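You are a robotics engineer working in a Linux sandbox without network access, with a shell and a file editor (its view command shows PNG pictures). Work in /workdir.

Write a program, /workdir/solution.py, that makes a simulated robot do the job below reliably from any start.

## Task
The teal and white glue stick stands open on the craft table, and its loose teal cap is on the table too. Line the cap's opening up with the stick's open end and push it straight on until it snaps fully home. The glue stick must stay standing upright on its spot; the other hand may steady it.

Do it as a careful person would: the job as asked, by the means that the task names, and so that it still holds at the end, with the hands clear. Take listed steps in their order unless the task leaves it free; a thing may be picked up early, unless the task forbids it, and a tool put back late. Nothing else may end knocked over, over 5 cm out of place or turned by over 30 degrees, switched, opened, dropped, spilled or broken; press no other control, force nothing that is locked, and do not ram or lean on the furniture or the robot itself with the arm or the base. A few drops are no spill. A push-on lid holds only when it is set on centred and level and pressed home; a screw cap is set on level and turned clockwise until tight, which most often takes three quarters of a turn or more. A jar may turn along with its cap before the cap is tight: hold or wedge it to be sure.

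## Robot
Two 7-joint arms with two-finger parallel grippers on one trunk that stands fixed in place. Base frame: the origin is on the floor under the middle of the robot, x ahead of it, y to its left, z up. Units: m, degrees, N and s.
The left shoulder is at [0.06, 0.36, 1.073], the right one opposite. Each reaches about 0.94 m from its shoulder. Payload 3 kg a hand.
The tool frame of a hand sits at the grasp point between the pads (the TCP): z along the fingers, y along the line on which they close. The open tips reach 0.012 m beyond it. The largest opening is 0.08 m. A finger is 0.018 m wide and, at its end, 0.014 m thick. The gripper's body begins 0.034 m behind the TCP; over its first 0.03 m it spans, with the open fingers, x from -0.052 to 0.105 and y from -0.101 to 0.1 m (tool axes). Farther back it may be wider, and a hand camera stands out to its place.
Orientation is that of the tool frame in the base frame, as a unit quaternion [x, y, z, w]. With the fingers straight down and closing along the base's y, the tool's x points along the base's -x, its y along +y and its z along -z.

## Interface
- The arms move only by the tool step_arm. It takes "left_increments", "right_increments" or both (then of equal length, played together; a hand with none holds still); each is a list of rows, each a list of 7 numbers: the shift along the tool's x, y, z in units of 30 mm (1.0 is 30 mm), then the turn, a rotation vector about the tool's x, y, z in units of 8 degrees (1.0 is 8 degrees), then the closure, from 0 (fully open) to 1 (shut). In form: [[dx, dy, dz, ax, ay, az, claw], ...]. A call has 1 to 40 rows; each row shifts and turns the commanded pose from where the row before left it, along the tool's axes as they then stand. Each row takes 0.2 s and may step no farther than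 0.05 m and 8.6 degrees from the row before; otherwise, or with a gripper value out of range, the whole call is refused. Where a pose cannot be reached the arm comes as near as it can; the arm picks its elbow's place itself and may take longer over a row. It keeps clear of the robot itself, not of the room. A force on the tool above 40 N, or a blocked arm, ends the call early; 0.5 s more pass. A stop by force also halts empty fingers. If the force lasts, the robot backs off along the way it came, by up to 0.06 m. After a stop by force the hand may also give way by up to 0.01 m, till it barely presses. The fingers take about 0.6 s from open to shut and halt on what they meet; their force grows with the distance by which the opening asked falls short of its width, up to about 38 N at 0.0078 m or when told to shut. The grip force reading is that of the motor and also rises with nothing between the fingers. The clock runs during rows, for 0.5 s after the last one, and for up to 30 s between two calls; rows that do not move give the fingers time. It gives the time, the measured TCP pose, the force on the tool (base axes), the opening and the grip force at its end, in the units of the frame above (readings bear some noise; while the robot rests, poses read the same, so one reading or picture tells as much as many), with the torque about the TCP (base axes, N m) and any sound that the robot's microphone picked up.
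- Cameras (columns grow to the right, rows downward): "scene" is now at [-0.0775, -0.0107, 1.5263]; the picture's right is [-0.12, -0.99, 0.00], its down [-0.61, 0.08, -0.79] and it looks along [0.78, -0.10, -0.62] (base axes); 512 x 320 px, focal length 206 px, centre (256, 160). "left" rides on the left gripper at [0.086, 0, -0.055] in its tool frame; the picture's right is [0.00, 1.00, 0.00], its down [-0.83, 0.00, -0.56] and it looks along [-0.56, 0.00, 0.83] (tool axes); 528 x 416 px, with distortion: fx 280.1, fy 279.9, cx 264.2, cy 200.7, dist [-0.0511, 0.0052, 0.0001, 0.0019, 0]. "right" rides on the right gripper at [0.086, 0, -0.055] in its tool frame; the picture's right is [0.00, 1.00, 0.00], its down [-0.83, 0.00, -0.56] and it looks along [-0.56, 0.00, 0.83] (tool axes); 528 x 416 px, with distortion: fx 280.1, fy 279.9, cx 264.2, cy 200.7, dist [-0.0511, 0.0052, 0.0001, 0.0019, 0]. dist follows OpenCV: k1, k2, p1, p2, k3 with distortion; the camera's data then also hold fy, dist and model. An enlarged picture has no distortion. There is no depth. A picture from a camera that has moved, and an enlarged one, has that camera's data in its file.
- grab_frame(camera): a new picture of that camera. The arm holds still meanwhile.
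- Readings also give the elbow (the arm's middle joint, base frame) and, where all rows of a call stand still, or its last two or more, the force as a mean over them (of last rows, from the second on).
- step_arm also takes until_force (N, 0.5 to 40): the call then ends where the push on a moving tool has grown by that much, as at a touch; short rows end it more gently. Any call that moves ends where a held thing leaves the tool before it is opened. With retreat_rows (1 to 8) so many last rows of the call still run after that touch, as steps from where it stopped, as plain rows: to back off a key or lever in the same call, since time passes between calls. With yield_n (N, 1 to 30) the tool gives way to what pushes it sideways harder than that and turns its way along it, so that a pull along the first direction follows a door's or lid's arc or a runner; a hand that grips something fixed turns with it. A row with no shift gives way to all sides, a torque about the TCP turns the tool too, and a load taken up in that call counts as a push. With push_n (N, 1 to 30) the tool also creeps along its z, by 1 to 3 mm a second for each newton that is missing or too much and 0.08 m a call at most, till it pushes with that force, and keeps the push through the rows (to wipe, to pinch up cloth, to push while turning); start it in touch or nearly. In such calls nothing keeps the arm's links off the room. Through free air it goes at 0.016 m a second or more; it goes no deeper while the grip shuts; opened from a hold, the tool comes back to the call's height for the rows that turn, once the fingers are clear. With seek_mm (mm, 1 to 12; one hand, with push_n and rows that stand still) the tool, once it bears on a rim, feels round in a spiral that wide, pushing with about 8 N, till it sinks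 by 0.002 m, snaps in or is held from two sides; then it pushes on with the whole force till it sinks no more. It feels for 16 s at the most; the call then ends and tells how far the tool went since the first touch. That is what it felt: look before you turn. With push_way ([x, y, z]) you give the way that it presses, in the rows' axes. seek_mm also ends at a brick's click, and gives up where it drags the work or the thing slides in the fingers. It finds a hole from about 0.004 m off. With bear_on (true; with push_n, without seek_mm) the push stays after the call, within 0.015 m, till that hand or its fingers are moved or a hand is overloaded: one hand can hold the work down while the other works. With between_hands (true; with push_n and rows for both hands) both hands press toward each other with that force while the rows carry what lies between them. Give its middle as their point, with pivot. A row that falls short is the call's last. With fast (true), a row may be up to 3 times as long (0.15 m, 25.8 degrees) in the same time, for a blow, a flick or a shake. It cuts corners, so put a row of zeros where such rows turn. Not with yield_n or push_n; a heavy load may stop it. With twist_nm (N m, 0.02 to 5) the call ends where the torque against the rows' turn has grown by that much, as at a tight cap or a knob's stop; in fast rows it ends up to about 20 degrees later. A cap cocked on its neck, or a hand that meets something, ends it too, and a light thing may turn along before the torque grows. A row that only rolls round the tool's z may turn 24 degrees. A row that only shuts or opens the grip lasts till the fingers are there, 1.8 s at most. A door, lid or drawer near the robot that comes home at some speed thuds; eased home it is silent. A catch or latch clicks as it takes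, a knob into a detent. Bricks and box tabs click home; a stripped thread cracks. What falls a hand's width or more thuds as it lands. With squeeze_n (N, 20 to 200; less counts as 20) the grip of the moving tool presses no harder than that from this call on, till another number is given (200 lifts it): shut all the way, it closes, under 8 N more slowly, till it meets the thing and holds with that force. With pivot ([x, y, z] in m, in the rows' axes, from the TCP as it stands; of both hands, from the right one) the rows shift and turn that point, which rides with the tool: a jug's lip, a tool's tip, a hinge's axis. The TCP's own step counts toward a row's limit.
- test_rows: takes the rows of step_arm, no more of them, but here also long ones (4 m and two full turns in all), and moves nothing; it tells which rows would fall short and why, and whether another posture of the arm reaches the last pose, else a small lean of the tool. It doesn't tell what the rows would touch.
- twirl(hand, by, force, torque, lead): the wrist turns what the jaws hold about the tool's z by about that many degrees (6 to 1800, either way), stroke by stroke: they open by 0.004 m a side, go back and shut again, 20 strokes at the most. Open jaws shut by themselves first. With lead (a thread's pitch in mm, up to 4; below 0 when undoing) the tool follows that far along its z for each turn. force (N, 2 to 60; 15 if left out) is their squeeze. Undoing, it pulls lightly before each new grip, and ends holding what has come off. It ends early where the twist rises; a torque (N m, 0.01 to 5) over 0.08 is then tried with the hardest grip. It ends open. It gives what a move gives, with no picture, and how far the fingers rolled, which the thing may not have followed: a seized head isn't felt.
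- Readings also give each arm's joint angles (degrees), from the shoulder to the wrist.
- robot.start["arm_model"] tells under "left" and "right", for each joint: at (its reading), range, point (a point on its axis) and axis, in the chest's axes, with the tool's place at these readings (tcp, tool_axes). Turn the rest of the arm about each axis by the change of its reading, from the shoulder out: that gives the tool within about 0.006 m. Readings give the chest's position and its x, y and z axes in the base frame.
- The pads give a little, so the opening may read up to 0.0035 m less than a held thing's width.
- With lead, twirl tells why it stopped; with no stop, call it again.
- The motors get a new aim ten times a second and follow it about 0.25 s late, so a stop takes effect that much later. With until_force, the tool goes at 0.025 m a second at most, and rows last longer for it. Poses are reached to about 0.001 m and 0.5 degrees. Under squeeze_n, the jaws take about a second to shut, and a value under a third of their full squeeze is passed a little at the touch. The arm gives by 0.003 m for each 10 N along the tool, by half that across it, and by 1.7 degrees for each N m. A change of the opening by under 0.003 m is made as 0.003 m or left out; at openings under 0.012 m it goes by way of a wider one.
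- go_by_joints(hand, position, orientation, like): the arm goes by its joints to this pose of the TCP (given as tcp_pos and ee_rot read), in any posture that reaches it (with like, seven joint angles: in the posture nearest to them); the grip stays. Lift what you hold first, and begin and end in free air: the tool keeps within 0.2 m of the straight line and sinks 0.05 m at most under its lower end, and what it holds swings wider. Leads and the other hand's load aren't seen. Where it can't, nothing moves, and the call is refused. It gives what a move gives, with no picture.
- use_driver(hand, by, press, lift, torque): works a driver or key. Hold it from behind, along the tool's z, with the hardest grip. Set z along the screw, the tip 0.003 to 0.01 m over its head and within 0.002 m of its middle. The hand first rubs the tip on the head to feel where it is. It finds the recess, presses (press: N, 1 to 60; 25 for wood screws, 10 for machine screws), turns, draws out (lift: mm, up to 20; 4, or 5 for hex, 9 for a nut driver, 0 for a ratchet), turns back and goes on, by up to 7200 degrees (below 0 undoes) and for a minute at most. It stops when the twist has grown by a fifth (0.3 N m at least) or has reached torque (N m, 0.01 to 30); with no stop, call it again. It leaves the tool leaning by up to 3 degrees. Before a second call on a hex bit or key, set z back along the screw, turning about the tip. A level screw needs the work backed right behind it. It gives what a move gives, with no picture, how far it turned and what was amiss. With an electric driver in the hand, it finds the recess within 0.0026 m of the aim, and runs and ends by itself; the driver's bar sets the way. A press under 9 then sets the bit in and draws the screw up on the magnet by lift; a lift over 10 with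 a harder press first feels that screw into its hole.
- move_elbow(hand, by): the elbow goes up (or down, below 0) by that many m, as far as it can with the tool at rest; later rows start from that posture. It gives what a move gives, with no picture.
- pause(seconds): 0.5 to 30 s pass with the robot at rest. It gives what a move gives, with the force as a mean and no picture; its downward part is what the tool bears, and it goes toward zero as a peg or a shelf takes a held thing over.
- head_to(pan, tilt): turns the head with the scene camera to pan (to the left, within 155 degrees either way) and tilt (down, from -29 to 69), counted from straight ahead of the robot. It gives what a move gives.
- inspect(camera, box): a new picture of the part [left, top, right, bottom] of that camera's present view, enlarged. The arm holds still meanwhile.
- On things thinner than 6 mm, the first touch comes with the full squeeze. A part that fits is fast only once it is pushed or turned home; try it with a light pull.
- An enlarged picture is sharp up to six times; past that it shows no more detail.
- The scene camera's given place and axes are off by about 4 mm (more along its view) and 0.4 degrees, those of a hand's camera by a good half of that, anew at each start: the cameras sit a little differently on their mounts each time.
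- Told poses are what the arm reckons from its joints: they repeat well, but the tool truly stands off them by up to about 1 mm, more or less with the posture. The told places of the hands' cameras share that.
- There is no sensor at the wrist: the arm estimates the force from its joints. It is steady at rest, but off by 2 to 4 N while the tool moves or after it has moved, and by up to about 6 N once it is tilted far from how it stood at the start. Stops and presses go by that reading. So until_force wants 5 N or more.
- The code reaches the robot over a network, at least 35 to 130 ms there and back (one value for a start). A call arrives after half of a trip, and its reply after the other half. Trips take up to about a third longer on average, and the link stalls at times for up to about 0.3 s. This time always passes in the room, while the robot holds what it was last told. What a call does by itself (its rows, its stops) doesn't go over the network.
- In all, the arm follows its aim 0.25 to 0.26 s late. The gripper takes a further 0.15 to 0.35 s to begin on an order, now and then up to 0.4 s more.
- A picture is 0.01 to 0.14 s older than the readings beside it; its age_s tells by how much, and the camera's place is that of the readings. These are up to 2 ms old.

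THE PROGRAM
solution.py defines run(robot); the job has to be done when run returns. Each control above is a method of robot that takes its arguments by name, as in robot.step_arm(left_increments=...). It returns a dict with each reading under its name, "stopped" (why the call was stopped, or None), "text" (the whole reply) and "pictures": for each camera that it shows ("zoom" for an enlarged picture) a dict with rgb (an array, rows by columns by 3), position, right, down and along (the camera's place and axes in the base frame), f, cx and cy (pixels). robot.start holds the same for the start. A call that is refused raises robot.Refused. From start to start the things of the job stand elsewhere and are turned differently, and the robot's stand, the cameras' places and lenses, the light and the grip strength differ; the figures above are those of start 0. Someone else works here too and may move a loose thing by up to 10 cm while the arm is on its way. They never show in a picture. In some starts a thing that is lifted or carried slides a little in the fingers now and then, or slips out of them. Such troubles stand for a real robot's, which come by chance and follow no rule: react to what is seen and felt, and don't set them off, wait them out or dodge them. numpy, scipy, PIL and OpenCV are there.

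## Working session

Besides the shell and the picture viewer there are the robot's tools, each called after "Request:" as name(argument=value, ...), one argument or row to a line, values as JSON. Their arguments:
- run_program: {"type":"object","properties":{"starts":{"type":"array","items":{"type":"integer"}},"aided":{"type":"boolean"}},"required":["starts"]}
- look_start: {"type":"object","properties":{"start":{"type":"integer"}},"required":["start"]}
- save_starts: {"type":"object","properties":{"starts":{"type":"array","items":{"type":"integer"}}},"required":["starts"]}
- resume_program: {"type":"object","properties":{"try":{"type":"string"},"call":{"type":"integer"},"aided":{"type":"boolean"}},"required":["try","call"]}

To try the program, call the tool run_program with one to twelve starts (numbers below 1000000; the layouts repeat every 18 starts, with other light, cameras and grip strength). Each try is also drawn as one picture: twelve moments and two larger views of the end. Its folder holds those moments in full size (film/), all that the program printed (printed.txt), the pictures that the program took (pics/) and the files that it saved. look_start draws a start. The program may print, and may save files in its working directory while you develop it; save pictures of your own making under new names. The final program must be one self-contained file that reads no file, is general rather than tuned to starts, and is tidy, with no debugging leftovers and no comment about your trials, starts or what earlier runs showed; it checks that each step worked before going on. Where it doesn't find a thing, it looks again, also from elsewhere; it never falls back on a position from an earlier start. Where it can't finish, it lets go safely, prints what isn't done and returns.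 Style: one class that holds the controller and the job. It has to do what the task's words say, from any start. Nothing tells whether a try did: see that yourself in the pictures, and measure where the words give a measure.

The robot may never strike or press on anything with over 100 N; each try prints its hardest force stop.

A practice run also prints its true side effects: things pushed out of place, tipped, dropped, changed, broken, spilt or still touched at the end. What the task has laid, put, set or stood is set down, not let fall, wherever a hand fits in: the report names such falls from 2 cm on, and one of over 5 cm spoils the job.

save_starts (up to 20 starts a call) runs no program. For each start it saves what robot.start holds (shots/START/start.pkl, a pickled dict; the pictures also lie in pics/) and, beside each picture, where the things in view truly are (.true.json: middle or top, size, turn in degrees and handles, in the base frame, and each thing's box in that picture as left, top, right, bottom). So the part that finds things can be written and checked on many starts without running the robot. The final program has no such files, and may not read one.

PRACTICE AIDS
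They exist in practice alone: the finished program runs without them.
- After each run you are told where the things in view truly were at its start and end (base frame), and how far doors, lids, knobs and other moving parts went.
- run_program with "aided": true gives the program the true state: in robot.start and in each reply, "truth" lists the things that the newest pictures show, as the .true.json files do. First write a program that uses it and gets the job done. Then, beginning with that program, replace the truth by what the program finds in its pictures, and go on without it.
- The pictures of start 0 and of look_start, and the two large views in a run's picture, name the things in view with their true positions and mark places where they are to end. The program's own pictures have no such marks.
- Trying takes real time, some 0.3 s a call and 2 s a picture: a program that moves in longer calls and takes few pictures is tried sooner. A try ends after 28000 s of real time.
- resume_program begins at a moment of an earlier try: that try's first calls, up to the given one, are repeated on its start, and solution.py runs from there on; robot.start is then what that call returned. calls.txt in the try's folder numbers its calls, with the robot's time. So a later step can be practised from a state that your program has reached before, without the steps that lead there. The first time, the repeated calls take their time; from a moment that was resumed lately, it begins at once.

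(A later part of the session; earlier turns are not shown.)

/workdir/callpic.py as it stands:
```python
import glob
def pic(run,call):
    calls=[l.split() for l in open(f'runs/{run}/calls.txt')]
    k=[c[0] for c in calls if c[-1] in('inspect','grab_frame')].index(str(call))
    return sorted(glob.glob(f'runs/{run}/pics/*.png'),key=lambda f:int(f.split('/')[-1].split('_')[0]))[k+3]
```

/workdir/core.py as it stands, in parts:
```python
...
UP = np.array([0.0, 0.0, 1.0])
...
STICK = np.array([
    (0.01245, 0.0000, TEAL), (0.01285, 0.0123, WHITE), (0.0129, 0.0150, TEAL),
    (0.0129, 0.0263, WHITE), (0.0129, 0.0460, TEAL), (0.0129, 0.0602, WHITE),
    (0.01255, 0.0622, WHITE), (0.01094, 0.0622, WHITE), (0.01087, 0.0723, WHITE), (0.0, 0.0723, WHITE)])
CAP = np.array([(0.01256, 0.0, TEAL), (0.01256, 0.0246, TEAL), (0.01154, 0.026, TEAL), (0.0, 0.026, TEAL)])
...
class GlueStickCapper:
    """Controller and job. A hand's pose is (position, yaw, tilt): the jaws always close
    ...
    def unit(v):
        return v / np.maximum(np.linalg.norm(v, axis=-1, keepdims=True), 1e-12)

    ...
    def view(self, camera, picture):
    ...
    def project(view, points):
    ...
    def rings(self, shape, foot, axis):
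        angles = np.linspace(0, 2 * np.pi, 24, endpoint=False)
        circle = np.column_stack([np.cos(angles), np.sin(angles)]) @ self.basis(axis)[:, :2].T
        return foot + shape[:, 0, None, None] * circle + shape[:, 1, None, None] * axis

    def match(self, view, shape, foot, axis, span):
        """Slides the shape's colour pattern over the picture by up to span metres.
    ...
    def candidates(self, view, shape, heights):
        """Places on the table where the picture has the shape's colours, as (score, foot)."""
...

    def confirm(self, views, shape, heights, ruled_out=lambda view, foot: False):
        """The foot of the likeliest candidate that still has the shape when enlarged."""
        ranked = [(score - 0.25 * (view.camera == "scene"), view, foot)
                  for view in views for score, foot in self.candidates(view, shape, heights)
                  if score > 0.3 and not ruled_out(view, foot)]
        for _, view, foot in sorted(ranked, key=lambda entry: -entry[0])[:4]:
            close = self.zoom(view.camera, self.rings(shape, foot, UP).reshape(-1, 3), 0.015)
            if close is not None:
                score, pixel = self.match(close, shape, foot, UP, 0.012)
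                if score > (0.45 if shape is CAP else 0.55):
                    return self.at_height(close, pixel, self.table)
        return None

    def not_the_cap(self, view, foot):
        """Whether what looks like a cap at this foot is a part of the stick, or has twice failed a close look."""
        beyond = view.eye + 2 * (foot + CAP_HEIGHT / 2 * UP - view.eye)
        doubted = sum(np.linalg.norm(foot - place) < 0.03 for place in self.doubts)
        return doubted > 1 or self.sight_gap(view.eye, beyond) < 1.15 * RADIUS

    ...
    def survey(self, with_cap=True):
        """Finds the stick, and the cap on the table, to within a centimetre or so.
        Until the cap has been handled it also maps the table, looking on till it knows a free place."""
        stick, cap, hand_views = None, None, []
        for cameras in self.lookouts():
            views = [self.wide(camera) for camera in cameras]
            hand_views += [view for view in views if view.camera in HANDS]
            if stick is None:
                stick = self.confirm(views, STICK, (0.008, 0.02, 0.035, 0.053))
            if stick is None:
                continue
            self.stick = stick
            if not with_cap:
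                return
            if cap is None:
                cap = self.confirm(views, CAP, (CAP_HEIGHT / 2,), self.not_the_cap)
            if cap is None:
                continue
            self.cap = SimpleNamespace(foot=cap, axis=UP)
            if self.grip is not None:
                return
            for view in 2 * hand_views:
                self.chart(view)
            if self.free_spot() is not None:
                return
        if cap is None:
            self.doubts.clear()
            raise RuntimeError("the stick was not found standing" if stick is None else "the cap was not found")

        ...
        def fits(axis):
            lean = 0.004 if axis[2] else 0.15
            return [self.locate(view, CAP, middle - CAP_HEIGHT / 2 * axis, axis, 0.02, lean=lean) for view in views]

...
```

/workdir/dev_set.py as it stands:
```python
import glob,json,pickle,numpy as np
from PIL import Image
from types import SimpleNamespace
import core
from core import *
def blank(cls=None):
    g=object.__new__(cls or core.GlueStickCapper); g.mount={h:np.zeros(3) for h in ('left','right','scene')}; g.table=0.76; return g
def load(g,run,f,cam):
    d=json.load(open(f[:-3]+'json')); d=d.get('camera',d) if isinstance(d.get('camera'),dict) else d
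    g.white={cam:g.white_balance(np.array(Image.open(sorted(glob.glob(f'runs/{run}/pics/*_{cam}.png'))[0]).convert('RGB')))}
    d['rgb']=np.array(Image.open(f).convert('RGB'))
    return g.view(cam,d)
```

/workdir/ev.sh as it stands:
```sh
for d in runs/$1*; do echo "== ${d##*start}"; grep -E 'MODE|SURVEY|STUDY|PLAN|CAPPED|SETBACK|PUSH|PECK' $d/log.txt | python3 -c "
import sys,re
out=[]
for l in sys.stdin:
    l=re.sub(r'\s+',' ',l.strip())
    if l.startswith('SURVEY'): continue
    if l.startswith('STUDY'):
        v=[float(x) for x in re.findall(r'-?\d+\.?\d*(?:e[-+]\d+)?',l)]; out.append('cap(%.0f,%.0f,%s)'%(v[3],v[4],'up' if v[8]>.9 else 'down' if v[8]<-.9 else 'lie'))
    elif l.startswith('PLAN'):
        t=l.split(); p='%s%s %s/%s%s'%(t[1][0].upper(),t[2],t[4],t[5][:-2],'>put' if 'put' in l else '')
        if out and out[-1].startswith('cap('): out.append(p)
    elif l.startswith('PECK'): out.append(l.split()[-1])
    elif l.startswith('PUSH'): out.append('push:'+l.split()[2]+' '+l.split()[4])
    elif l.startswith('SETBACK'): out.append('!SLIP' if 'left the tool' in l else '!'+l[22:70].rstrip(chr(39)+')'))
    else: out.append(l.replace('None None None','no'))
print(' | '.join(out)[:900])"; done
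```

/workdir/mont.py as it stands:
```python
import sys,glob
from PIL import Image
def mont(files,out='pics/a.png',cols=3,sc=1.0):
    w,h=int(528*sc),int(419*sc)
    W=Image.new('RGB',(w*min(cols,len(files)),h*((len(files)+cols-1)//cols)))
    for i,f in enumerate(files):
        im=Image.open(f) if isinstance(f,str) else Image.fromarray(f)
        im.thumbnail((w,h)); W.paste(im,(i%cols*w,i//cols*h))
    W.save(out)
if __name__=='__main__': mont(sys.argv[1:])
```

View /workdir/pics/a.png

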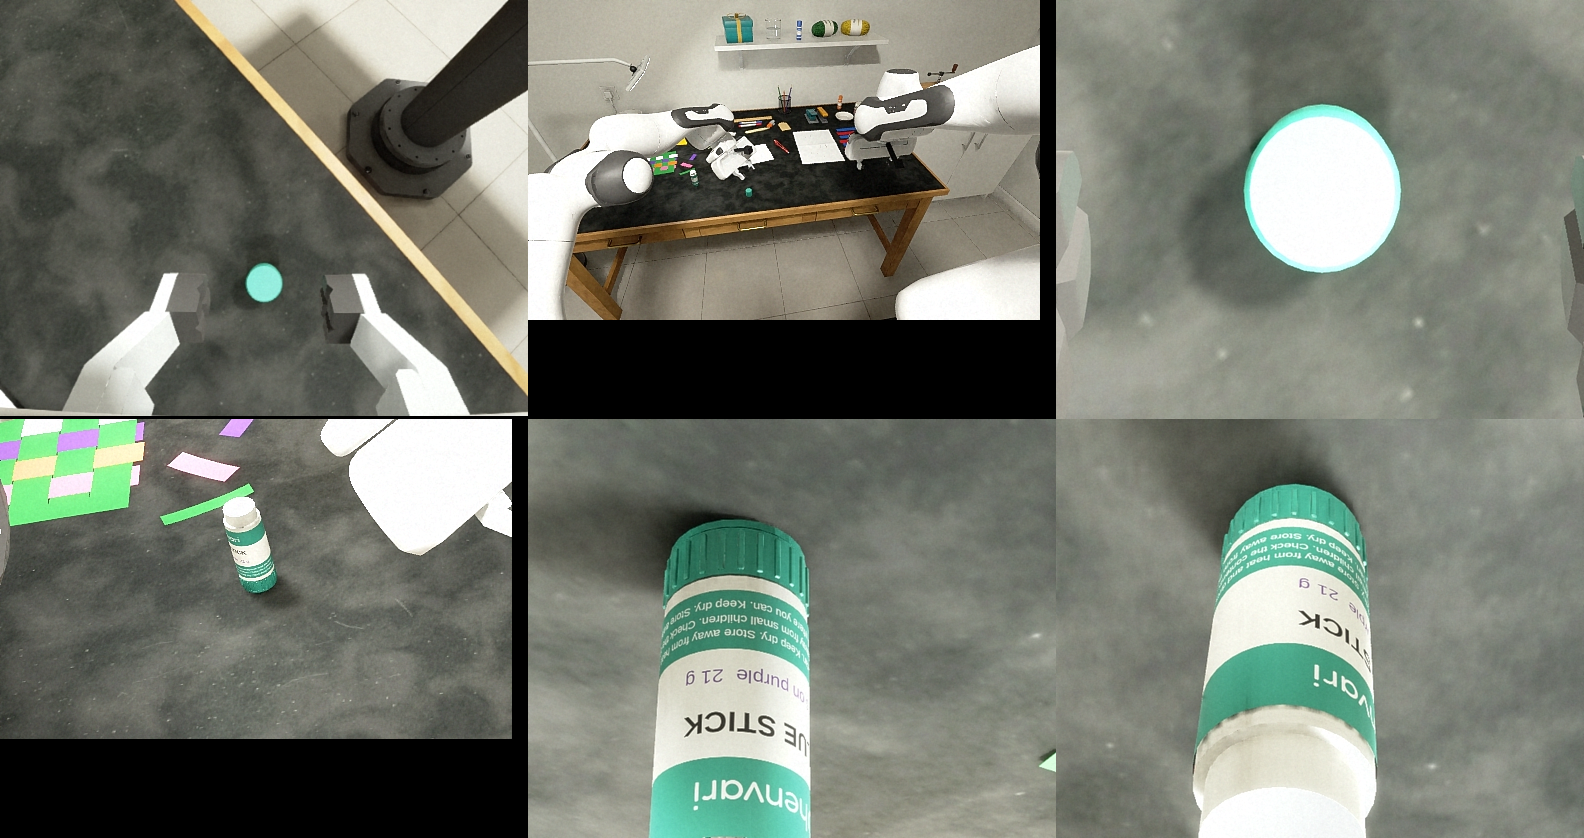

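```bash
cd /workdir; cat dev_det.py | head -60; cat dev_close2.py | head -50; ls shots | wc -l; cat runs/015_start1807/pics/097_zoom.json | head -c 700
```

```text
import pickle,json,numpy as np,time
from types import SimpleNamespace
from core import *
for s in range(18):
    d=pickle.load(open(f'shots/{s}/start.pkl','rb')); th={}
    for c in ['scene','left','right']:
        for t in json.load(open(f'shots/{s}/pics/000_{c}.true.json'))['things']: th[t['name']]=t
    cap=np.array(th['glue stick cap']['centre']) if 'glue stick cap' in th else np.array([.78,-.1,.773]); st=np.array(th['teal glue stick']['centre'])
    g=GlueStickCapper(SimpleNamespace(start=d)); line=f'{s:2d}'
    for name,shape,hs,true in (('S',STICK,(0.008,0.02,0.035,0.053),st),('C',CAP,(0.013,),cap)):
        line+=' | '+name
        for c in ['left','right','scene']:
            v=g.view(c,d['pictures'][c]); C=g.candidates(v,shape,hs)
            good=[(a,np.linalg.norm((p-true)[:2])) for a,p in C if np.linalg.norm((p-true)[:2])<0.025]; bad=[a for a,p in C if np.linalg.norm((p-true)[:2])>=0.025 and not (name=='C' and np.linalg.norm(g.project(v,p+[0,0,.013])-g.project(v,st+np.outer(np.arange(-.036,.036,.004),UP)),axis=1).min()<0.0125*v.focal[0]/np.linalg.norm(st-v.eye))]
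            a,e=max(good,default=(0,0)); line+=f'  {a:.2f}({e*1000:2.0f})/{max(bad,default=0):.2f}'
    print(line)
from dev_close import *
import core_v1
def job(k):
    it=items[k]; g=blank(); o=blank(core_v1.GlueStickCapper); v=get(g,it); rng=np.random.default_rng(k)
    sh=CAP if it['ls']==4 else UPTURNED_CAP; H=it['foot'][2]>0.82; lean=0.2 if H else 0.004
    t=time.time(); ref=g.locate(v,sh,it['foot'],it['axis'],0.004,lean=lean); t=time.time()-t
    out=[]
    for r in range(2):
        foot=ref.foot+rng.normal(size=3)*[.0015,.0015,.002 if H else .001]; axis=g.unit(ref.axis+rng.normal(size=3)*(0.08 if H else 0))
        a=o.locate(v,sh,foot,axis,0.004,lean=lean); b=g.locate(v,sh,foot,axis,0.004,lean=lean); c=b
        if H and b.quality<0.55: c=g.best([b,g.locate_askew(v,foot,axis,0.008)])
        out.append([(x.quality,np.linalg.norm(x.foot-ref.foot)*1000,np.degrees(np.arccos(min(1,x.axis@ref.axis)))) for x in (a,b,c)])
    return k,H,ref.quality,t,np.array(out)
with Pool(2) as p: R=p.map(job,range(0,len(items)))
print('time',np.mean([r[3] for r in R]),'ref q low',sorted(round(r[2],2) for r in R)[:10])
for H in (True,False):
    A=np.concatenate([r[4] for r in R if r[1]==H])
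    for j,n in enumerate(['old','multi','askew']):
        q,d,a=A[:,j].T; bad=(d>0.6)|(a>1.5)
        print(H,n,len(q),'bad',bad.sum(),'bad q',np.sort(q[bad])[::-1][:8].round(2),'d',d[bad][np.argsort(-q[bad])][:8].round(1),'good low q',np.sort(q[~bad])[:3].round(2))
18
{"position": [0.6754, -0.017, 0.9833], "right": [-0.7688, 0.6396, -0.001], "down": [0.6289, 0.7558, -0.1824], "along": [-0.1159, -0.1408, -0.9833], "f": 1197.5, "cx": 267.6, "cy": -164.0, "age_s": 0.024}
```

```bash
cd /workdir; cat dev_close.py; ls runs | cut -c1-3 | uniq -c
```

```text
from dev_set import *
import sys,time
from multiprocessing import Pool
from mont import mont
items=pickle.load(open('close.pkl','rb'))
def get(g,it):
    v=load(g,it['run'],it['f'],it['cam']); v.eye=it['eye']; return v
def draw(g,v,shape,f):
    im=v.image.clip(0,255).astype(np.uint8).copy(); ax=g.basis(f.axis)
    e=g.find_edges(v,shape,f.foot,ax,4)
    pts=g.outline(shape,(v.eye-f.foot)@ax)[0]
    for p in g.project(v,f.foot+pts@ax.T): cv2.circle(im,tuple(p.round().astype(int).tolist()),1,(255,0,0),-1)
    if e is not None:
        for p in e.pixels: cv2.circle(im,tuple(p.round().astype(int).tolist()),1,(255,255,0),-1)
    return im
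if __name__=='__main__':
    g=blank(); ims=[]
    for it in items:
        if (it['run'][9:],it['n']) in [('27',30),('20',68),('52346',129),('5',113),('5',237),('7',48)]:
            v=get(g,it); sh=CAP if it['ls']==4 else UPTURNED_CAP; lean=0.2 if it['foot'][2]>0.82 else 0.004
            a=g.locate(v,sh,it['foot'],it['axis'],0.004,lean=lean); b=g.fit(v,sh,it['foot'],it['axis'],lean=lean)
            c=g.fit(v,sh,it['foot'],it['axis'],lean=lean,reaches=(30,20,12,8,5,3,2))
            print(it['run'],it['n'],[(round(x.quality,2),((x.foot-it['foot'])*1000).round(1).tolist()) for x in (a,b,c)])
            ims.append(draw(g,v,sh,g.best([a,b,c])))
    mont(ims)
      1 002
      1 003
      1 004
      3 005
      1 006
      4 007
      2 008
     12 009
      6 010
     12 011
     10 012
      8 013
      8 014
     12 015
```

```bash
cd /workdir; cat dev_set.py; cat > dev_endon.py <<'EOF'
from dev_set import *
from callpic import pic
from multiprocessing import Pool
items=[]
for d in sorted(glob.glob('runs/01[1-5]*')):
    try: F=pickle.load(open(d+'/fits.pkl','rb'))
    except Exception: continue
    for (n,cam,eye,axes,focal,centre,ls,f0,a0,foot,axis,q) in F:
        if ls==4 and q>0.7 and foot[2]<0.765 and axis[2]>0.9: items.append((d[5:],n,cam,eye,foot))
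def job(it):
    run,n,cam,eye,foot=it; g=blank()
    try: v=load(g,run,pic(run,n),cam)
    except Exception as e: return None
    v.eye=eye
    ang=np.degrees(np.arccos(g.unit(eye-foot)[2]))
    return ang,max(g.match(v,STICK,foot-h*g.unit((eye-foot)*[1,1,0])*np.tan(np.radians(ang)),UP,0.012)[0] for h in (0,0.02,0.04)),run,n
with Pool(2) as p: R=[r for r in p.map(job,items) if r]
A=np.array([r[:2] for r in R]); print(len(A))
for lo in range(0,80,5):
    m=(A[:,0]>=lo)&(A[:,0]<lo+5)
    if m.any(): print(lo,m.sum(),np.sort(A[m,1])[::-1][:4].round(2))
EOF
python3 dev_endon.py
```

```text
import glob,json,pickle,numpy as np
from PIL import Image
from types import SimpleNamespace
import core
from core import *
def blank(cls=None):
    g=object.__new__(cls or core.GlueStickCapper); g.mount={h:np.zeros(3) for h in ('left','right','scene')}; g.table=0.76; return g
def load(g,run,f,cam):
    d=json.load(open(f[:-3]+'json')); d=d.get('camera',d) if isinstance(d.get('camera'),dict) else d
    g.white={cam:g.white_balance(np.array(Image.open(sorted(glob.glob(f'runs/{run}/pics/*_{cam}.png'))[0]).convert('RGB')))}
    d['rgb']=np.array(Image.open(f).convert('RGB'))
    return g.view(cam,d)
516
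30 120 [0.38 0.38 0.38 0.38]
35 216 [0.26 0.23 0.23 0.22]
40 7 [0.13 0.11 0.03 0.  ]
45 39 [0.28 0.27 0.27 0.26]
50 99 [0.4  0.4  0.4  0.39]
55 22 [0.41 0.37 0.22 0.19]
60 13 [0.29 0.27 0.26 0.25]
```

```bash
cd /workdir; python3 - <<'EOF'
s=open('core.py').read()
s=s.replace("def confirm(self, views, shape, heights, ruled_out=lambda view, foot: False):","def confirm(self, views, shape, heights, ruled_out):")
s=s.replace('''    def not_the_cap(self, view, foot):''','''    def seen_end_on(self, view, foot):
        """Whether a place is seen too steeply to tell the stick's white end from a glint on the cap."""
        return self.unit(view.eye - foot)[2] > np.cos(np.radians(25))

    def not_the_cap(self, view, foot):''')
s=s.replace("self.confirm(views, STICK, (0.008, 0.02, 0.035, 0.053))","self.confirm(views, STICK, (0.008, 0.02, 0.035, 0.053), self.seen_end_on)")
open('core.py','w').write(s)
EOF
cat > dev_det2.py <<'EOF'
import pickle,json,numpy as np
from types import SimpleNamespace
from core import *
for s in range(18):
    d=pickle.load(open(f'shots/{s}/start.pkl','rb')); th={}
    for c in ['scene','left','right']:
        for t in json.load(open(f'shots/{s}/pics/000_{c}.true.json'))['things']: th[t['name']]=t
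    st=np.array(th['teal glue stick']['centre'])
    g=GlueStickCapper(SimpleNamespace(start=d)); line=f'{s:2d}'
    for c in ['left','right','scene']:
        v=g.view(c,d['pictures'][c]); C=g.candidates(v,STICK,(0.008,0.02,0.035,0.053))
        a=max([a for a,p in C if np.linalg.norm((p-st)[:2])<0.025],default=0)
        line+=f' | {c} {a:.2f} ang {np.degrees(np.arccos(g.unit(v.eye-st*[1,1,0]-0.76*UP)[2])):3.0f}'
    print(line)
EOF
python3 dev_det2.py
```

```text
 0 | left 0.82 ang  41 | right 0.78 ang  38 | scene 0.53 ang  44
 1 | left 0.72 ang  38 | right 0.79 ang  46 | scene 0.47 ang  47
 2 | left 0.79 ang  34 | right 0.00 ang  42 | scene 0.39 ang  44
 3 | left 0.69 ang  52 | right 0.81 ang  61 | scene 0.33 ang  51
 4 | left 0.78 ang  48 | right 0.70 ang  45 | scene 0.43 ang  50
 5 | left 0.78 ang  43 | right 0.77 ang  45 | scene 0.42 ang  47
 6 | left 0.75 ang  47 | right 0.79 ang  52 | scene 0.64 ang  51
 7 | left 0.81 ang  47 | right 0.52 ang  53 | scene 0.67 ang  51
 8 | left 0.73 ang  52 | right 0.83 ang  60 | scene 0.44 ang  52
 9 | left 0.79 ang  44 | right 0.77 ang  47 | scene 0.39 ang  49
10 | left 0.73 ang  47 | right 0.15 ang  52 | scene 0.48 ang  49
11 | left 0.76 ang  35 | right 0.79 ang  43 | scene 0.55 ang  43
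12 | left 0.82 ang  46 | right 0.79 ang  45 | scene 0.39 ang  46
13 | left 0.81 ang  50 | right 0.68 ang  52 | scene 0.63 ang  52
14 | left 0.69 ang  24 | right 0.17 ang  50 | scene 0.36 ang  44
15 | left 0.14 ang  53 | right 0.78 ang  47 | scene 0.55 ang  51
16 | left 0.68 ang  40 | right 0.00 ang  49 | scene 0.55 ang  48
17 | left 0.80 ang  49 | right 0.05 ang  56 | scene 0.34 ang  50
```

```bash
cd /workdir; cat > dev_endon2.py <<'EOF'
from dev_set import *
g=blank(); g.white={'left':np.ones(3,np.float32)}
foot=np.array([0.7,0,0.76])
for dist in (0.15,0.25,0.35):
  line=f'{dist}'
  for ang in (0,5,10,13,16,19,22,25,30):
    a=np.radians(ang); along=np.array([np.sin(a),0,-np.cos(a)]); right=np.array([0,-1.,0]); down=np.cross(along,right)
    d=dict(position=foot-dist*along,right=right,down=down,along=along,f=1200*dist/0.22,cx=264,cy=208,rgb=np.full((416,528,3),110,np.uint8))
    v=g.view('left',d); R=g.project(v,g.rings(CAP,foot,UP))
    cv2.fillConvexPoly(d['rgb'],cv2.convexHull(R.reshape(-1,2).astype(np.int32)),(40,190,170))
    cv2.fillConvexPoly(d['rgb'],cv2.convexHull(R[2].astype(np.int32)),(255,255,255))
    v=g.view('left',d)
    line+=' %d:%.2f'%(ang,max(g.match(v,STICK,foot+[h*np.tan(a),0,0],UP,0.012)[0] for h in (-0.01,0,0.02,0.04)))
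  print(line)
EOF
python3 dev_endon2.py
```

```text
0.15 0:-0.03 5:0.95 10:0.47 13:0.43 16:0.42 19:0.41 22:0.41 25:0.15 30:0.00
0.25 0:-0.03 5:0.85 10:0.40 13:0.38 16:0.37 19:0.37 22:0.36 25:0.36 30:0.18
0.35 0:-0.03 5:0.72 10:0.37 13:0.35 16:0.34 19:0.34 22:0.33 25:0.33 30:0.26
```

```bash
cd /workdir; sed -i 's/np.cos(np.radians(25))/np.cos(np.radians(18))/' core.py; grep -n "radians(18)" core.py; cat exp4.py; python3 -m pyflakes core.py 2>&1 | head; for c in $(grep -oE '^[A-Z_, ]+ =' core.py | tr -d '=,' ); do n=$(grep -cw $c core.py); [ $n -lt 2 ] && echo unused $c; done; for m in $(grep -oE 'def [a-z_]+' core.py | cut -d' ' -f2); do n=$(grep -cw $m core.py); [ $n -lt 2 ] && echo unused def $m; done
```

```text
554:        return self.unit(view.eye - foot)[2] > np.cos(np.radians(18))

ROUNDS = 12; MODES = {(0.4765, 0.4054, 1.0283): 'in', (0.5962, 0.134, 1.0876): 'capmoved', (0.6616, 0.1805, 1.0085): 'hover8', (0.6354, 0.1898, 1.0658): 'touch2', (0.5321, 0.2209, 1.1181): 'hover15', (0.5046, 0.3479, 1.0641): 'hover4', (0.5395, 0.2673, 1.0202): 'touch5', (0.4666, 0.2571, 1.1093): 'hover10'}
class Sab(Dev):
    fired = False
    def once(s, prefix):
        if not s.fired and s.mode.startswith(prefix):
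            s.fired = True; L('SABOTAGE', s.mode); return True
    def drop(s, h):
        s.set_claw(h, HALF_OPEN); s.claw[h] = SHUT
        raise RuntimeError('test drop')
    def line_up(s, h):
        if s.once('stickmoved'): s.stick = s.stick + [0.05, -0.06, 0]
        m = super().line_up(h)
        if s.once('hover'):
            s.shift(h, m + HOVER * UP + 0.001 * float(s.mode[5:]) * s.heading(s.yaw[h] + 30) - s.rim(h)); s.drop(h)
        if s.once('touch'):
            s.shift(h, m + 0.002 * UP + 0.001 * float(s.mode[5:]) * s.heading(s.yaw[h] + 30) - s.rim(h), step=0.005); s.drop(h)
        if s.once('ghost'):
            d = -0.07 * s.heading(s.yaw[h]); s.stick = s.stick + d; m = m + d; s.shift(h, d)
        return m
    def pick_up(s, h, take):
        if s.once('capmoved'): s.cap.foot = s.cap.foot + [-0.01, -0.06, 0]
        return super().pick_up(h, take)
    def push_home(s, h):
        if s.once('in'): s.drop(h)
        return super().push_home(h)

def run(robot):
    g = Sab(Spy(robot)); g.mode = MODES.get(tuple(robot.start['left_tcp_pos']), ''); L('MODE', g.mode); g.run()
python3.13: No module named pyflakes
unused def __init__
```

```bash
cd /workdir; cat core.py devtail.py > solution.py; python3 -c "print([s%18 for s in [36000,36003,36006,36009,36012,36015,54004,54011,54014,54016,54007,54008]])"
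```

```text
[0, 3, 6, 9, 12, 15, 4, 11, 14, 16, 7, 8]
```

Request:
run_program(
  starts=[36000,36003,36006,36009,36012,36015,54004,54011,54014,54016,54007,54008],
)

```text
start 36000: the program ran to its end; ended at 53 s after 41 calls; force stops 0; side effects: none; picture: runs/016_start36000/film.png
truly, at the start (base frame, m): teal glue stick middle [0.65, -0.119, 0.796], turned 94.0 degrees; teal glue stick knob middle [0.65, -0.119, 0.767], turned to -0.0 degrees (shut 0.0, open 540.0); glue stick cap middle [0.78, -0.1, 0.773], turned -90.0 degrees; green paper offcut middle [0.885, 0.275, 0.761], its own corners [[0.865, 0.304, 0.761], [0.895, 0.241, 0.762], [0.906, 0.246, 0.762], [0.876, 0.309, 0.761]], 100% lying open; middle table drawer middle [0.77, 0.0, 0.66], slid to 0.0 (shut 0.0, open 0.32)
truly, at the end (base frame, m): teal glue stick middle [0.65, -0.119, 0.796], turned 95.0 degrees; glue stick cap middle [0.65, -0.119, 0.836], turned -98.0 degrees; teal glue stick knob middle [0.65, -0.119, 0.767], turned to -0.0 degrees (shut 0.0, open 540.0)
truly, parts that move: teal glue stick knob turns from 0 (shut) to 540 (open) degrees: -0 at the start, -0 to -0 on the way, -0 at the end; middle table drawer slides from 0 (shut) to 320 (open) mm: 0 at the start, 0 to 0 on the way, 0 at the end; right table drawer slides from 0 (shut) to 320 (open) mm: 0 at the start, 0 to 0 on the way, 0 at the end
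The cap is snapped home and the stick stands.

start 36003: the program ran to its end; ended at 186 s after 125 calls; force stops 0; side effects: none; picture: runs/016_start36003/film.png
truly, at the start (base frame, m): teal glue stick middle [0.794, 0.344, 0.796], turned -89.0 degrees; teal glue stick knob middle [0.794, 0.344, 0.767], turned to -0.0 degrees (shut 0.0, open 540.0)
truly, at the end (base frame, m): teal glue stick middle [0.794, 0.344, 0.796], turned -89.0 degrees; glue stick cap middle [0.794, 0.344, 0.836], turned -82.0 degrees; teal glue stick knob middle [0.794, 0.344, 0.767], turned to -0.0 degrees (shut 0.0, open 540.0)
truly, parts that move: teal glue stick knob turns from 0 (shut) to 540 (open) degrees: -0 at the start, -0 to -0 on the way, -0 at the end; middle table drawer slides from 0 (shut) to 320 (open) mm: 0 at the start, 0 to 0 on the way, 0 at the end; right table drawer slides from 0 (shut) to 320 (open) mm: 0 at the start, 0 to 0 on the way, 0 at the end; left table drawer slides from 0 (shut) to 320 (open) mm: -0 at the start, -0 to -0 on the way, -0 at the end; lamp head turns from 0 (shut) to 45 (open) degrees: 0 at the start, 0 to 0 on the way, 0 at the end; pencil button slides from 0 (shut) to 2 (open) mm: -0 at the start, -0 to -0 on the way, -0 at the end
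Setback: the left hand was stopped on its way: stopped in row 7 (left hand): the held thing left the tool; the commanded pose is now the measured one
Setback: the left hand was stopped on its way: stopped in row 12 (left hand): the held thing left the tool; the commanded pose is now the measured one
Setback: the left hand was stopped on its way: stopped in row 8 (left hand): the held thing left the tool; the commanded pose is now the measured one
The cap is snapped home and the stick stands.

start 36006: the program ran to its end; ended at 65 s after 46 calls; force stops 0; side effects: none; picture: runs/016_start36006/film.png
truly, at the start (base frame, m): teal glue stick middle [0.816, 0.299, 0.796], turned -26.0 degrees
truly, at the end (base frame, m): teal glue stick middle [0.816, 0.299, 0.796], turned -26.0 degrees; glue stick cap middle [0.816, 0.299, 0.836], turned -62.0 degrees; teal glue stick knob middle [0.816, 0.299, 0.767], turned to -0.0 degrees (shut 0.0, open 540.0)
truly, parts that move: middle table drawer slides from 0 (shut) to 320 (open) mm: 0 at the start, 0 to 0 on the way, 0 at the end; teal glue stick knob turns from 0 (shut) to 540 (open) degrees: -0 at the start, -0 to -0 on the way, -0 at the end; right table drawer slides from 0 (shut) to 320 (open) mm: 0 at the start, 0 to 0 on the way, 0 at the end; left table drawer slides from 0 (shut) to 320 (open) mm: -0 at the start, -0 to -0 on the way, -0 at the end; lamp head turns from 0 (shut) to 45 (open) degrees: 0 at the start, 0 to 0 on the way, 0 at the end
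The cap is snapped home and the stick stands.

start 36009: the program ran to its end; ended at 54 s after 38 calls; force stops 0; side effects: none; picture: runs/016_start36009/film.png
truly, at the start (base frame, m): teal glue stick middle [0.751, 0.152, 0.796], turned 75.0 degrees; glue stick cap middle [0.78, -0.15, 0.773], turned -90.0 degrees; teal glue stick knob middle [0.751, 0.152, 0.767], turned to -0.0 degrees (shut 0.0, open 540.0); lamp head middle [0.934, 0.307, 1.208], turned to 0.0 degrees (shut 0.0, open 45.0)
truly, at the end (base frame, m): teal glue stick middle [0.751, 0.152, 0.796], turned 75.0 degrees; glue stick cap middle [0.751, 0.152, 0.836], turned -70.0 degrees
truly, parts that move: teal glue stick knob turns from 0 (shut) to 540 (open) degrees: -0 at the start, -0 to -0 on the way, -0 at the end; lamp head turns from 0 (shut) to 45 (open) degrees: 0 at the start, 0 to 0 on the way, 0 at the end; middle table drawer slides from 0 (shut) to 320 (open) mm: 0 at the start, 0 to 0 on the way, 0 at the end; right table drawer slides from 0 (shut) to 320 (open) mm: 0 at the start, 0 to 0 on the way, 0 at the end; left table drawer slides from 0 (shut) to 320 (open) mm: -0 at the start, -0 to -0 on the way, -0 at the end
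The cap is snapped home and the stick stands.

start 36012: the program ran to its end; ended at 54 s after 41 calls; force stops 0; side effects: none; picture: runs/016_start36012/film.png
truly, at the start (base frame, m): teal glue stick middle [0.713, -0.082, 0.796], turned -8.0 degrees; teal glue stick knob middle [0.713, -0.082, 0.767], turned to -0.0 degrees (shut 0.0, open 540.0); lamp head middle [0.984, 0.307, 1.208], turned to 0.0 degrees (shut 0.0, open 45.0); glue stick cap middle [0.83, -0.15, 0.773], turned -90.0 degrees; green paper offcut middle [0.935, 0.225, 0.761], its own corners [[0.915, 0.254, 0.761], [0.945, 0.191, 0.762], [0.956, 0.196, 0.762], [0.926, 0.259, 0.761]], 100% lying open
truly, at the end (base frame, m): teal glue stick middle [0.712, -0.082, 0.796], turned -8.0 degrees; glue stick cap middle [0.712, -0.082, 0.836], turned -82.0 degrees
truly, parts that move: teal glue stick knob turns from 0 (shut) to 540 (open) degrees: -0 at the start, -0 to -0 on the way, -0 at the end; lamp head turns from 0 (shut) to 45 (open) degrees: 0 at the start, 0 to 0 on the way, 0 at the end; middle table drawer slides from 0 (shut) to 320 (open) mm: 0 at the start, 0 to 0 on the way, 0 at the end; right table drawer slides from 0 (shut) to 320 (open) mm: 0 at the start, 0 to 0 on the way, 0 at the end
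The cap is snapped home and the stick stands.

start 36015: the program ran to its end; ended at 71 s after 63 calls; force stops 0; side effects: none; picture: runs/016_start36015/film.png
truly, at the start (base frame, m): teal glue stick middle [0.848, -0.102, 0.796], turned -104.0 degrees; glue stick cap middle [0.78, -0.05, 0.773], turned -90.0 degrees; middle table drawer middle [0.77, 0.05, 0.66], slid to 0.0 (shut 0.0, open 0.32)
truly, at the end (base frame, m): teal glue stick middle [0.847, -0.102, 0.796], turned -104.0 degrees
truly, parts that move: middle table drawer slides from 0 (shut) to 320 (open) mm: 0 at the start, 0 to 0 on the way, 0 at the end; teal glue stick knob turns from 0 (shut) to 540 (open) degrees: -0 at the start, -0 to -0 on the way, -0 at the end; right table drawer slides from 0 (shut) to 320 (open) mm: 0 at the start, 0 to 0 on the way, 0 at the end; orange clamp grip turns from 0 (shut) to 32 (open) degrees: -0 at the start, -0 to -0 on the way, -0 at the end; pencil button slides from 0 (shut) to 2 (open) mm: -0 at the start, -0 to -0 on the way, -0 at the end
The cap is snapped home and the stick stands.

start 54004: the program ran to its end; ended at 139 s after 114 calls; force stops 0; side effects: none; picture: runs/016_start54004/film.png
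truly, at the start (base frame, m): teal glue stick middle [0.812, 0.077, 0.796], turned -108.0 degrees; lamp head middle [0.934, 0.307, 1.208], turned to 0.0 degrees (shut 0.0, open 45.0); glue stick cap middle [0.78, -0.15, 0.773], turned -90.0 degrees; green paper offcut middle [0.885, 0.225, 0.761], its own corners [[0.865, 0.254, 0.761], [0.895, 0.191, 0.762], [0.906, 0.196, 0.762], [0.876, 0.259, 0.761]], 100% lying open; teal glue stick knob middle [0.812, 0.077, 0.767], turned to -0.0 degrees (shut 0.0, open 540.0); pink woven strip middle [0.925, 0.365, 0.76], its own corners [[0.904, 0.444, 0.76], [0.921, 0.283, 0.76], [0.946, 0.286, 0.76], [0.929, 0.447, 0.76]], 100% lying open
truly, at the end (base frame, m): teal glue stick middle [0.812, 0.077, 0.796], turned -108.0 degrees
truly, parts that move: lamp head turns from 0 (shut) to 45 (open) degrees: 0 at the start, 0 to 0 on the way, 0 at the end; teal glue stick knob turns from 0 (shut) to 540 (open) degrees: -0 at the start, -0 to -0 on the way, -0 at the end; middle table drawer slides from 0 (shut) to 320 (open) mm: 0 at the start, 0 to 0 on the way, 0 at the end; right table drawer slides from 0 (shut) to 320 (open) mm: 0 at the start, 0 to 0 on the way, 0 at the end; pencil button slides from 0 (shut) to 2 (open) mm: -0 at the start, -0 to -0 on the way, -0 at the end
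Setback: the right hand was stopped on its way: stopped in row 9 (right hand): the held thing left the tool; the commanded pose is now the measured one
The cap is snapped home and the stick stands.

start 54011: the program ran to its end; ended at 60 s after 47 calls; force stops 0; side effects: none; picture: runs/016_start54011/film.png
truly, at the start (base frame, m): teal glue stick middle [0.646, -0.046, 0.796], turned 165.0 degrees; teal glue stick knob middle [0.646, -0.046, 0.767], turned to -0.0 degrees (shut 0.0, open 540.0); glue stick cap middle [0.73, -0.1, 0.773], turned -90.0 degrees
truly, at the end (base frame, m): teal glue stick middle [0.646, -0.046, 0.796], turned 165.0 degrees; glue stick cap middle [0.646, -0.046, 0.836], turned -73.0 degrees; lamp head middle [0.884, 0.357, 1.208], turned to 0.0 degrees (shut 0.0, open 45.0)
truly, parts that move: teal glue stick knob turns from 0 (shut) to 540 (open) degrees: -0 at the start, -0 to -0 on the way, -0 at the end; middle table drawer slides from 0 (shut) to 320 (open) mm: 0 at the start, 0 to 0 on the way, 0 at the end; right table drawer slides from 0 (shut) to 320 (open) mm: 0 at the start, 0 to 0 on the way, 0 at the end; lamp head turns from 0 (shut) to 45 (open) degrees: 0 at the start, 0 to 0 on the way, 0 at the end
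The cap is snapped home and the stick stands.

start 54014: the program ran to its end; ended at 56 s after 44 calls; force stops 0; side effects: none; picture: runs/016_start54014/film.png
truly, at the start (base frame, m): teal glue stick middle [0.62, 0.156, 0.796], turned 73.0 degrees; glue stick cap middle [0.78, -0.15, 0.773], turned -90.0 degrees; teal glue stick knob middle [0.62, 0.156, 0.767], turned to -0.0 degrees (shut 0.0, open 540.0); middle table drawer middle [0.77, -0.05, 0.66], slid to 0.0 (shut 0.0, open 0.32)
truly, at the end (base frame, m): teal glue stick middle [0.62, 0.156, 0.796], turned 74.0 degrees; glue stick cap middle [0.62, 0.156, 0.836], turned -64.0 degrees; teal glue stick knob middle [0.62, 0.156, 0.767], turned to -0.0 degrees (shut 0.0, open 540.0)
truly, parts that move: teal glue stick knob turns from 0 (shut) to 540 (open) degrees: -0 at the start, -0 to -0 on the way, -0 at the end; middle table drawer slides from 0 (shut) to 320 (open) mm: 0 at the start, 0 to 0 on the way, 0 at the end; right table drawer slides from 0 (shut) to 320 (open) mm: 0 at the start, 0 to 0 on the way, 0 at the end; left table drawer slides from 0 (shut) to 320 (open) mm: -0 at the start, -0 to -0 on the way, -0 at the end
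The cap is snapped home and the stick stands.

start 54016: the program ran to its end; ended at 54 s after 42 calls; force stops 0; side effects: none; picture: runs/016_start54016/film.png
truly, at the start (base frame, m): teal glue stick middle [0.707, 0.269, 0.796], turned -83.0 degrees; glue stick cap middle [0.73, -0.05, 0.773], turned -90.0 degrees; lamp head middle [0.884, 0.407, 1.208], turned to 0.0 degrees (shut 0.0, open 45.0); teal glue stick knob middle [0.707, 0.269, 0.767], turned to -0.0 degrees (shut 0.0, open 540.0)
truly, at the end (base frame, m): teal glue stick middle [0.707, 0.269, 0.796], turned -83.0 degrees; glue stick cap middle [0.707, 0.269, 0.836], turned -67.0 degrees; teal glue stick knob middle [0.707, 0.269, 0.767], turned to -0.0 degrees (shut 0.0, open 540.0); lamp head middle [0.884, 0.407, 1.208], turned to 0.0 degrees (shut 0.0, open 45.0)
truly, parts that move: lamp head turns from 0 (shut) to 45 (open) degrees: 0 at the start, 0 to 0 on the way, 0 at the end; teal glue stick knob turns from 0 (shut) to 540 (open) degrees: -0 at the start, -0 to -0 on the way, -0 at the end; middle table drawer slides from 0 (shut) to 320 (open) mm: 0 at the start, 0 to 0 on the way, 0 at the end; right table drawer slides from 0 (shut) to 320 (open) mm: 0 at the start, 0 to 0 on the way, 0 at the end; left table drawer slides from 0 (shut) to 320 (open) mm: -0 at the start, -0 to -0 on the way, -0 at the end
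The cap is snapped home and the stick stands.

start 54007: the program ran to its end; ended at 130 s after 99 calls; force stops 0; side effects: none; picture: runs/016_start54007/film.png
truly, at the start (base frame, m): teal glue stick middle [0.79, 0.226, 0.796], turned -160.0 degrees; glue stick cap middle [0.78, -0.1, 0.773], turned -90.0 degrees; lamp head middle [0.934, 0.357, 1.208], turned to 0.0 degrees (shut 0.0, open 45.0); teal glue stick knob middle [0.79, 0.226, 0.767], turned to -0.0 degrees (shut 0.0, open 540.0); middle table drawer middle [0.77, 0.0, 0.66], slid to 0.0 (shut 0.0, open 0.32); folded white sheet middle [0.964, -0.012, 0.762], its own corners [[1.017, 0.101, 0.76], [1.057, -0.102, 0.76], [1.056, -0.104, 0.761], [1.013, 0.102, 0.761]], 52% lying open; red mechanical pencil middle [1.004, -0.187, 0.764], turned 114.0 degrees; green paper offcut middle [0.885, 0.275, 0.761], its own corners [[0.865, 0.304, 0.761], [0.895, 0.241, 0.762], [0.905, 0.246, 0.762], [0.876, 0.309, 0.761]], 100% lying open
truly, at the end (base frame, m): teal glue stick middle [0.79, 0.226, 0.796], turned -160.0 degrees; glue stick cap middle [0.79, 0.226, 0.836], turned -39.0 degrees; teal glue stick knob middle [0.79, 0.226, 0.767], turned to -0.0 degrees (shut 0.0, open 540.0)
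truly, parts that move: lamp head turns from 0 (shut) to 45 (open) degrees: 0 at the start, 0 to 0 on the way, 0 at the end; teal glue stick knob turns from 0 (shut) to 540 (open) degrees: -0 at the start, -0 to -0 on the way, -0 at the end; middle table drawer slides from 0 (shut) to 320 (open) mm: 0 at the start, 0 to 0 on the way, 0 at the end; right table drawer slides from 0 (shut) to 320 (open) mm: 0 at the start, 0 to 0 on the way, 0 at the end; left table drawer slides from 0 (shut) to 320 (open) mm: -0 at the start, -0 to -0 on the way, -0 at the end
Setback: the left hand was stopped on its way: stopped in row 12 (left hand): the held thing left the tool; the commanded pose is now the measured one
Setback: the left hand was stopped on its way: stopped in row 8 (left hand): the held thing left the tool; the commanded pose is now the measured one
The cap is snapped home and the stick stands.

start 54008: the program ran to its end; ended at 90 s after 65 calls; force stops 0; side effects: none; picture: runs/016_start54008/film.png
truly, at the start (base frame, m): teal glue stick middle [0.887, 0.17, 0.796], turned -170.0 degrees; lamp head middle [0.934, 0.307, 1.208], turned to 0.0 degrees (shut 0.0, open 45.0); green paper offcut middle [0.885, 0.225, 0.761], its own corners [[0.865, 0.254, 0.761], [0.895, 0.191, 0.762], [0.906, 0.196, 0.762], [0.876, 0.259, 0.761]], 100% lying open; teal glue stick knob middle [0.887, 0.17, 0.767], turned to -0.0 degrees (shut 0.0, open 540.0); glue stick cap middle [0.78, -0.15, 0.773], turned -90.0 degrees; pink paper offcut middle [0.935, 0.235, 0.761], its own corners [[0.941, 0.263, 0.761], [0.913, 0.216, 0.761], [0.93, 0.206, 0.761], [0.957, 0.254, 0.761]], 100% lying open
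truly, at the end (base frame, m): teal glue stick middle [0.887, 0.17, 0.796], turned -170.0 degrees
truly, parts that move: lamp head turns from 0 (shut) to 45 (open) degrees: 0 at the start, 0 to 0 on the way, 0 at the end; teal glue stick knob turns from 0 (shut) to 540 (open) degrees: -0 at the start, -0 to -0 on the way, -0 at the end; middle table drawer slides from 0 (shut) to 320 (open) mm: 0 at the start, 0 to 0 on the way, 0 at the end; pencil button slides from 0 (shut) to 2 (open) mm: -0 at the start, -0 to -0 on the way, -0 at the end; right table drawer slides from 0 (shut) to 320 (open) mm: 0 at the start, 0 to 0 on the way, 0 at the end; left table drawer slides from 0 (shut) to 320 (open) mm: -0 at the start, -0 to -0 on the way, -0 at the end
The cap is snapped home and the stick stands.
```

```bash
cd /workdir; bash ev.sh 016; grep -h PECK runs/01[1-6]*/log.txt | wc -l
```

```text
== 36000
cap(780,-100,up) | R0.11 30/10 | IN | push:True 9.58 | CAPPED [-0.8, -0.5, 63.0] [0.0, -0.0] 0.96
== 36003
cap(781,-99,up) | L1.06 -32/30 | !SLIP | CAPPED no | cap(787,-44,lie) | L8.07 -88/30>put | !SLIP | cap(762,-55,lie) | L2.91 -40/30>put | !SLIP | cap(749,-52,up) | L0.0 -31/10 | IN | push:True 9.68 | CAPPED [-0.5, -0.3, 62.6] [1.0, -1.0] 0.65
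== 36006
cap(780,-99,up) | L1.04 -33/30 | IN | push:True 9.68 | CAPPED [-0.9, -0.2, 63.1] [0.0, -0.0] 0.78
== 36009
cap(780,-151,up) | R1.0 16/30 | IN | push:True 9.74 | CAPPED [-0.6, -0.5, 63.1] [0.0, 0.0] 0.96
== 36012
cap(830,-150,up) | R0.0 15/10 | IN | push:True 9.34 | CAPPED [-0.4, -0.3, 63.0] [0.0, 0.0] 0.96
== 36015
cap(780,-50,up) | R0.41 13/15 | MISS | IN | push:True 9.83 | CAPPED [0.6, -0.1, 62.8] [0.0, 0.0] 0.89
== 54004
cap(780,-150,up) | R1.2 16/30 | !SLIP | CAPPED no | cap(793,-53,up) | R0.67 23/30 | MISS | MISS | MISS | MISS | IN | push:True 9.88 | CAPPED [-0.6, -0.1, 62.9] [0.0, 0.0] 0.77
== 54007
cap(780,-100,up) | L1.07 -33/30 | !SLIP | CAPPED no | cap(783,50,up) | L0.0 -23/20 | !SLIP | CAPPED no | cap(776,110,up) | L0.22 -39/0 | IN | push:True 9.23 | CAPPED [-1.1, 0.0, 63.1] [0.0, -0.0] 0.97
== 54008
cap(780,-152,up) | R0.01 16/0>put | cap(695,3,up) | L0.75 -29/25 | IN | push:True 9.44 | CAPPED [-0.8, 0.3, 62.9] [0.0, 0.0] 0.8
== 54011
cap(731,-100,up) | R0.18 11/10 | IN | push:True 10.25 | CAPPED [-0.8, -0.2, 62.9] [-0.0, 0.0] 0.95
== 54014
cap(780,-150,up) | R0.0 16/10 | IN | push:True 9.48 | CAPPED [-0.4, -0.9, 62.9] [0.0, -0.0] 0.93
== 54016
cap(730,-50,up) | L0.0 -32/10 | IN | push:True 9.45 | CAPPED [-1.3, -0.2, 63.0] [-0.0, -0.0] 0.96
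74
```

```bash
cd /workdir; for d in runs/015* runs/016*; do if grep -q MISS $d/log.txt; then echo "== $d"; grep -E 'PECK|GRIP' $d/log.txt | cut -c1-110; fi; done; echo; grep -h PECK runs/01[1-6]*/log.txt | awk '{print $2,$4,$NF}' | sort | uniq -c | tr '\n' ';'; echo; grep -h " F \[" runs/01[56]*/log.txt | python3 -c "
import sys,re,numpy as np
F=[np.linalg.norm(eval(re.search(r'F (\[.*?\])',l).group(1))) for l in sys.stdin]; print('max force',np.sort(F)[-5:])"
```

```text
== runs/015_start1807
GRIP change [-0.15 -0.82 -0.23] [ 0.1   0.14 -0.02]
PECK left tilt 10 before 0.79 0.40 after 1.10 0.35 depth -0.00 MISS
PECK left tilt 10 before 0.08 0.37 after 0.28 0.37 depth -0.10 MISS
PECK left tilt 10 before -0.34 -0.12 after 0.27 -0.45 depth -0.00 MISS
GRIP change [0.16 0.34 0.03] [-0.21 -0.14  0.04]
PECK left tilt 10 before -0.03 -0.21 after -0.18 -0.14 depth 3.10 IN
== runs/015_start1811
GRIP change [-0.4  -1.37  0.27] [ 0.05 -0.26 -0.01]
PECK right tilt 10 before -0.16 -0.09 after 0.27 -0.36 depth 0.11 MISS
PECK right tilt 10 before 0.48 0.13 after 0.70 0.12 depth 0.31 MISS
PECK right tilt 10 before -0.20 -0.49 after -0.20 -0.49 depth 3.82 IN
== runs/016_start36015
GRIP change [-0.22 -0.51 -0.49] [-0.15  0.18  0.04]
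PECK right tilt 15 before -0.17 -0.65 after 0.60 -0.01 depth 0.43 MISS
PECK right tilt 15 before 0.53 -0.14 after 0.37 -0.30 depth 2.83 IN
== runs/016_start54004
GRIP change [-0.91 -0.34 -0.09] [-0.14  0.21  0.08]
PECK right tilt 30 before -0.09 0.58 after 0.20 0.50 depth 0.34 MISS
PECK right tilt 30 before 0.20 0.36 after 0.58 0.21 depth 0.64 MISS
PECK right tilt 30 before 0.20 0.36 after 0.62 0.15 depth 0.34 MISS
GRIP change [0.11 0.49 0.06] [-0.05 -0.34  0.03]
PECK right tilt 30 before 0.38 0.39 after 1.01 0.39 depth 0.47 MISS
PECK right tilt 30 before 0.65 0.30 after 0.87 0.29 depth 3.38 IN

      2 left 0 IN;     12 left 10 IN;      7 left 10 MISS;      3 left 20 IN;      1 left 23 IN;      2 left 25 IN;      7 left 30 IN;      3 right -5 IN;      3 right 0 IN;     18 right 10 IN;      4 right 10 MISS;      2 right 15 IN;      1 right 15 MISS;      1 right 25 IN;      4 right 30 IN;      4 right 30 MISS;
max force [20.63710251 21.51301931 21.96793117 22.32935288 23.29506385]
```

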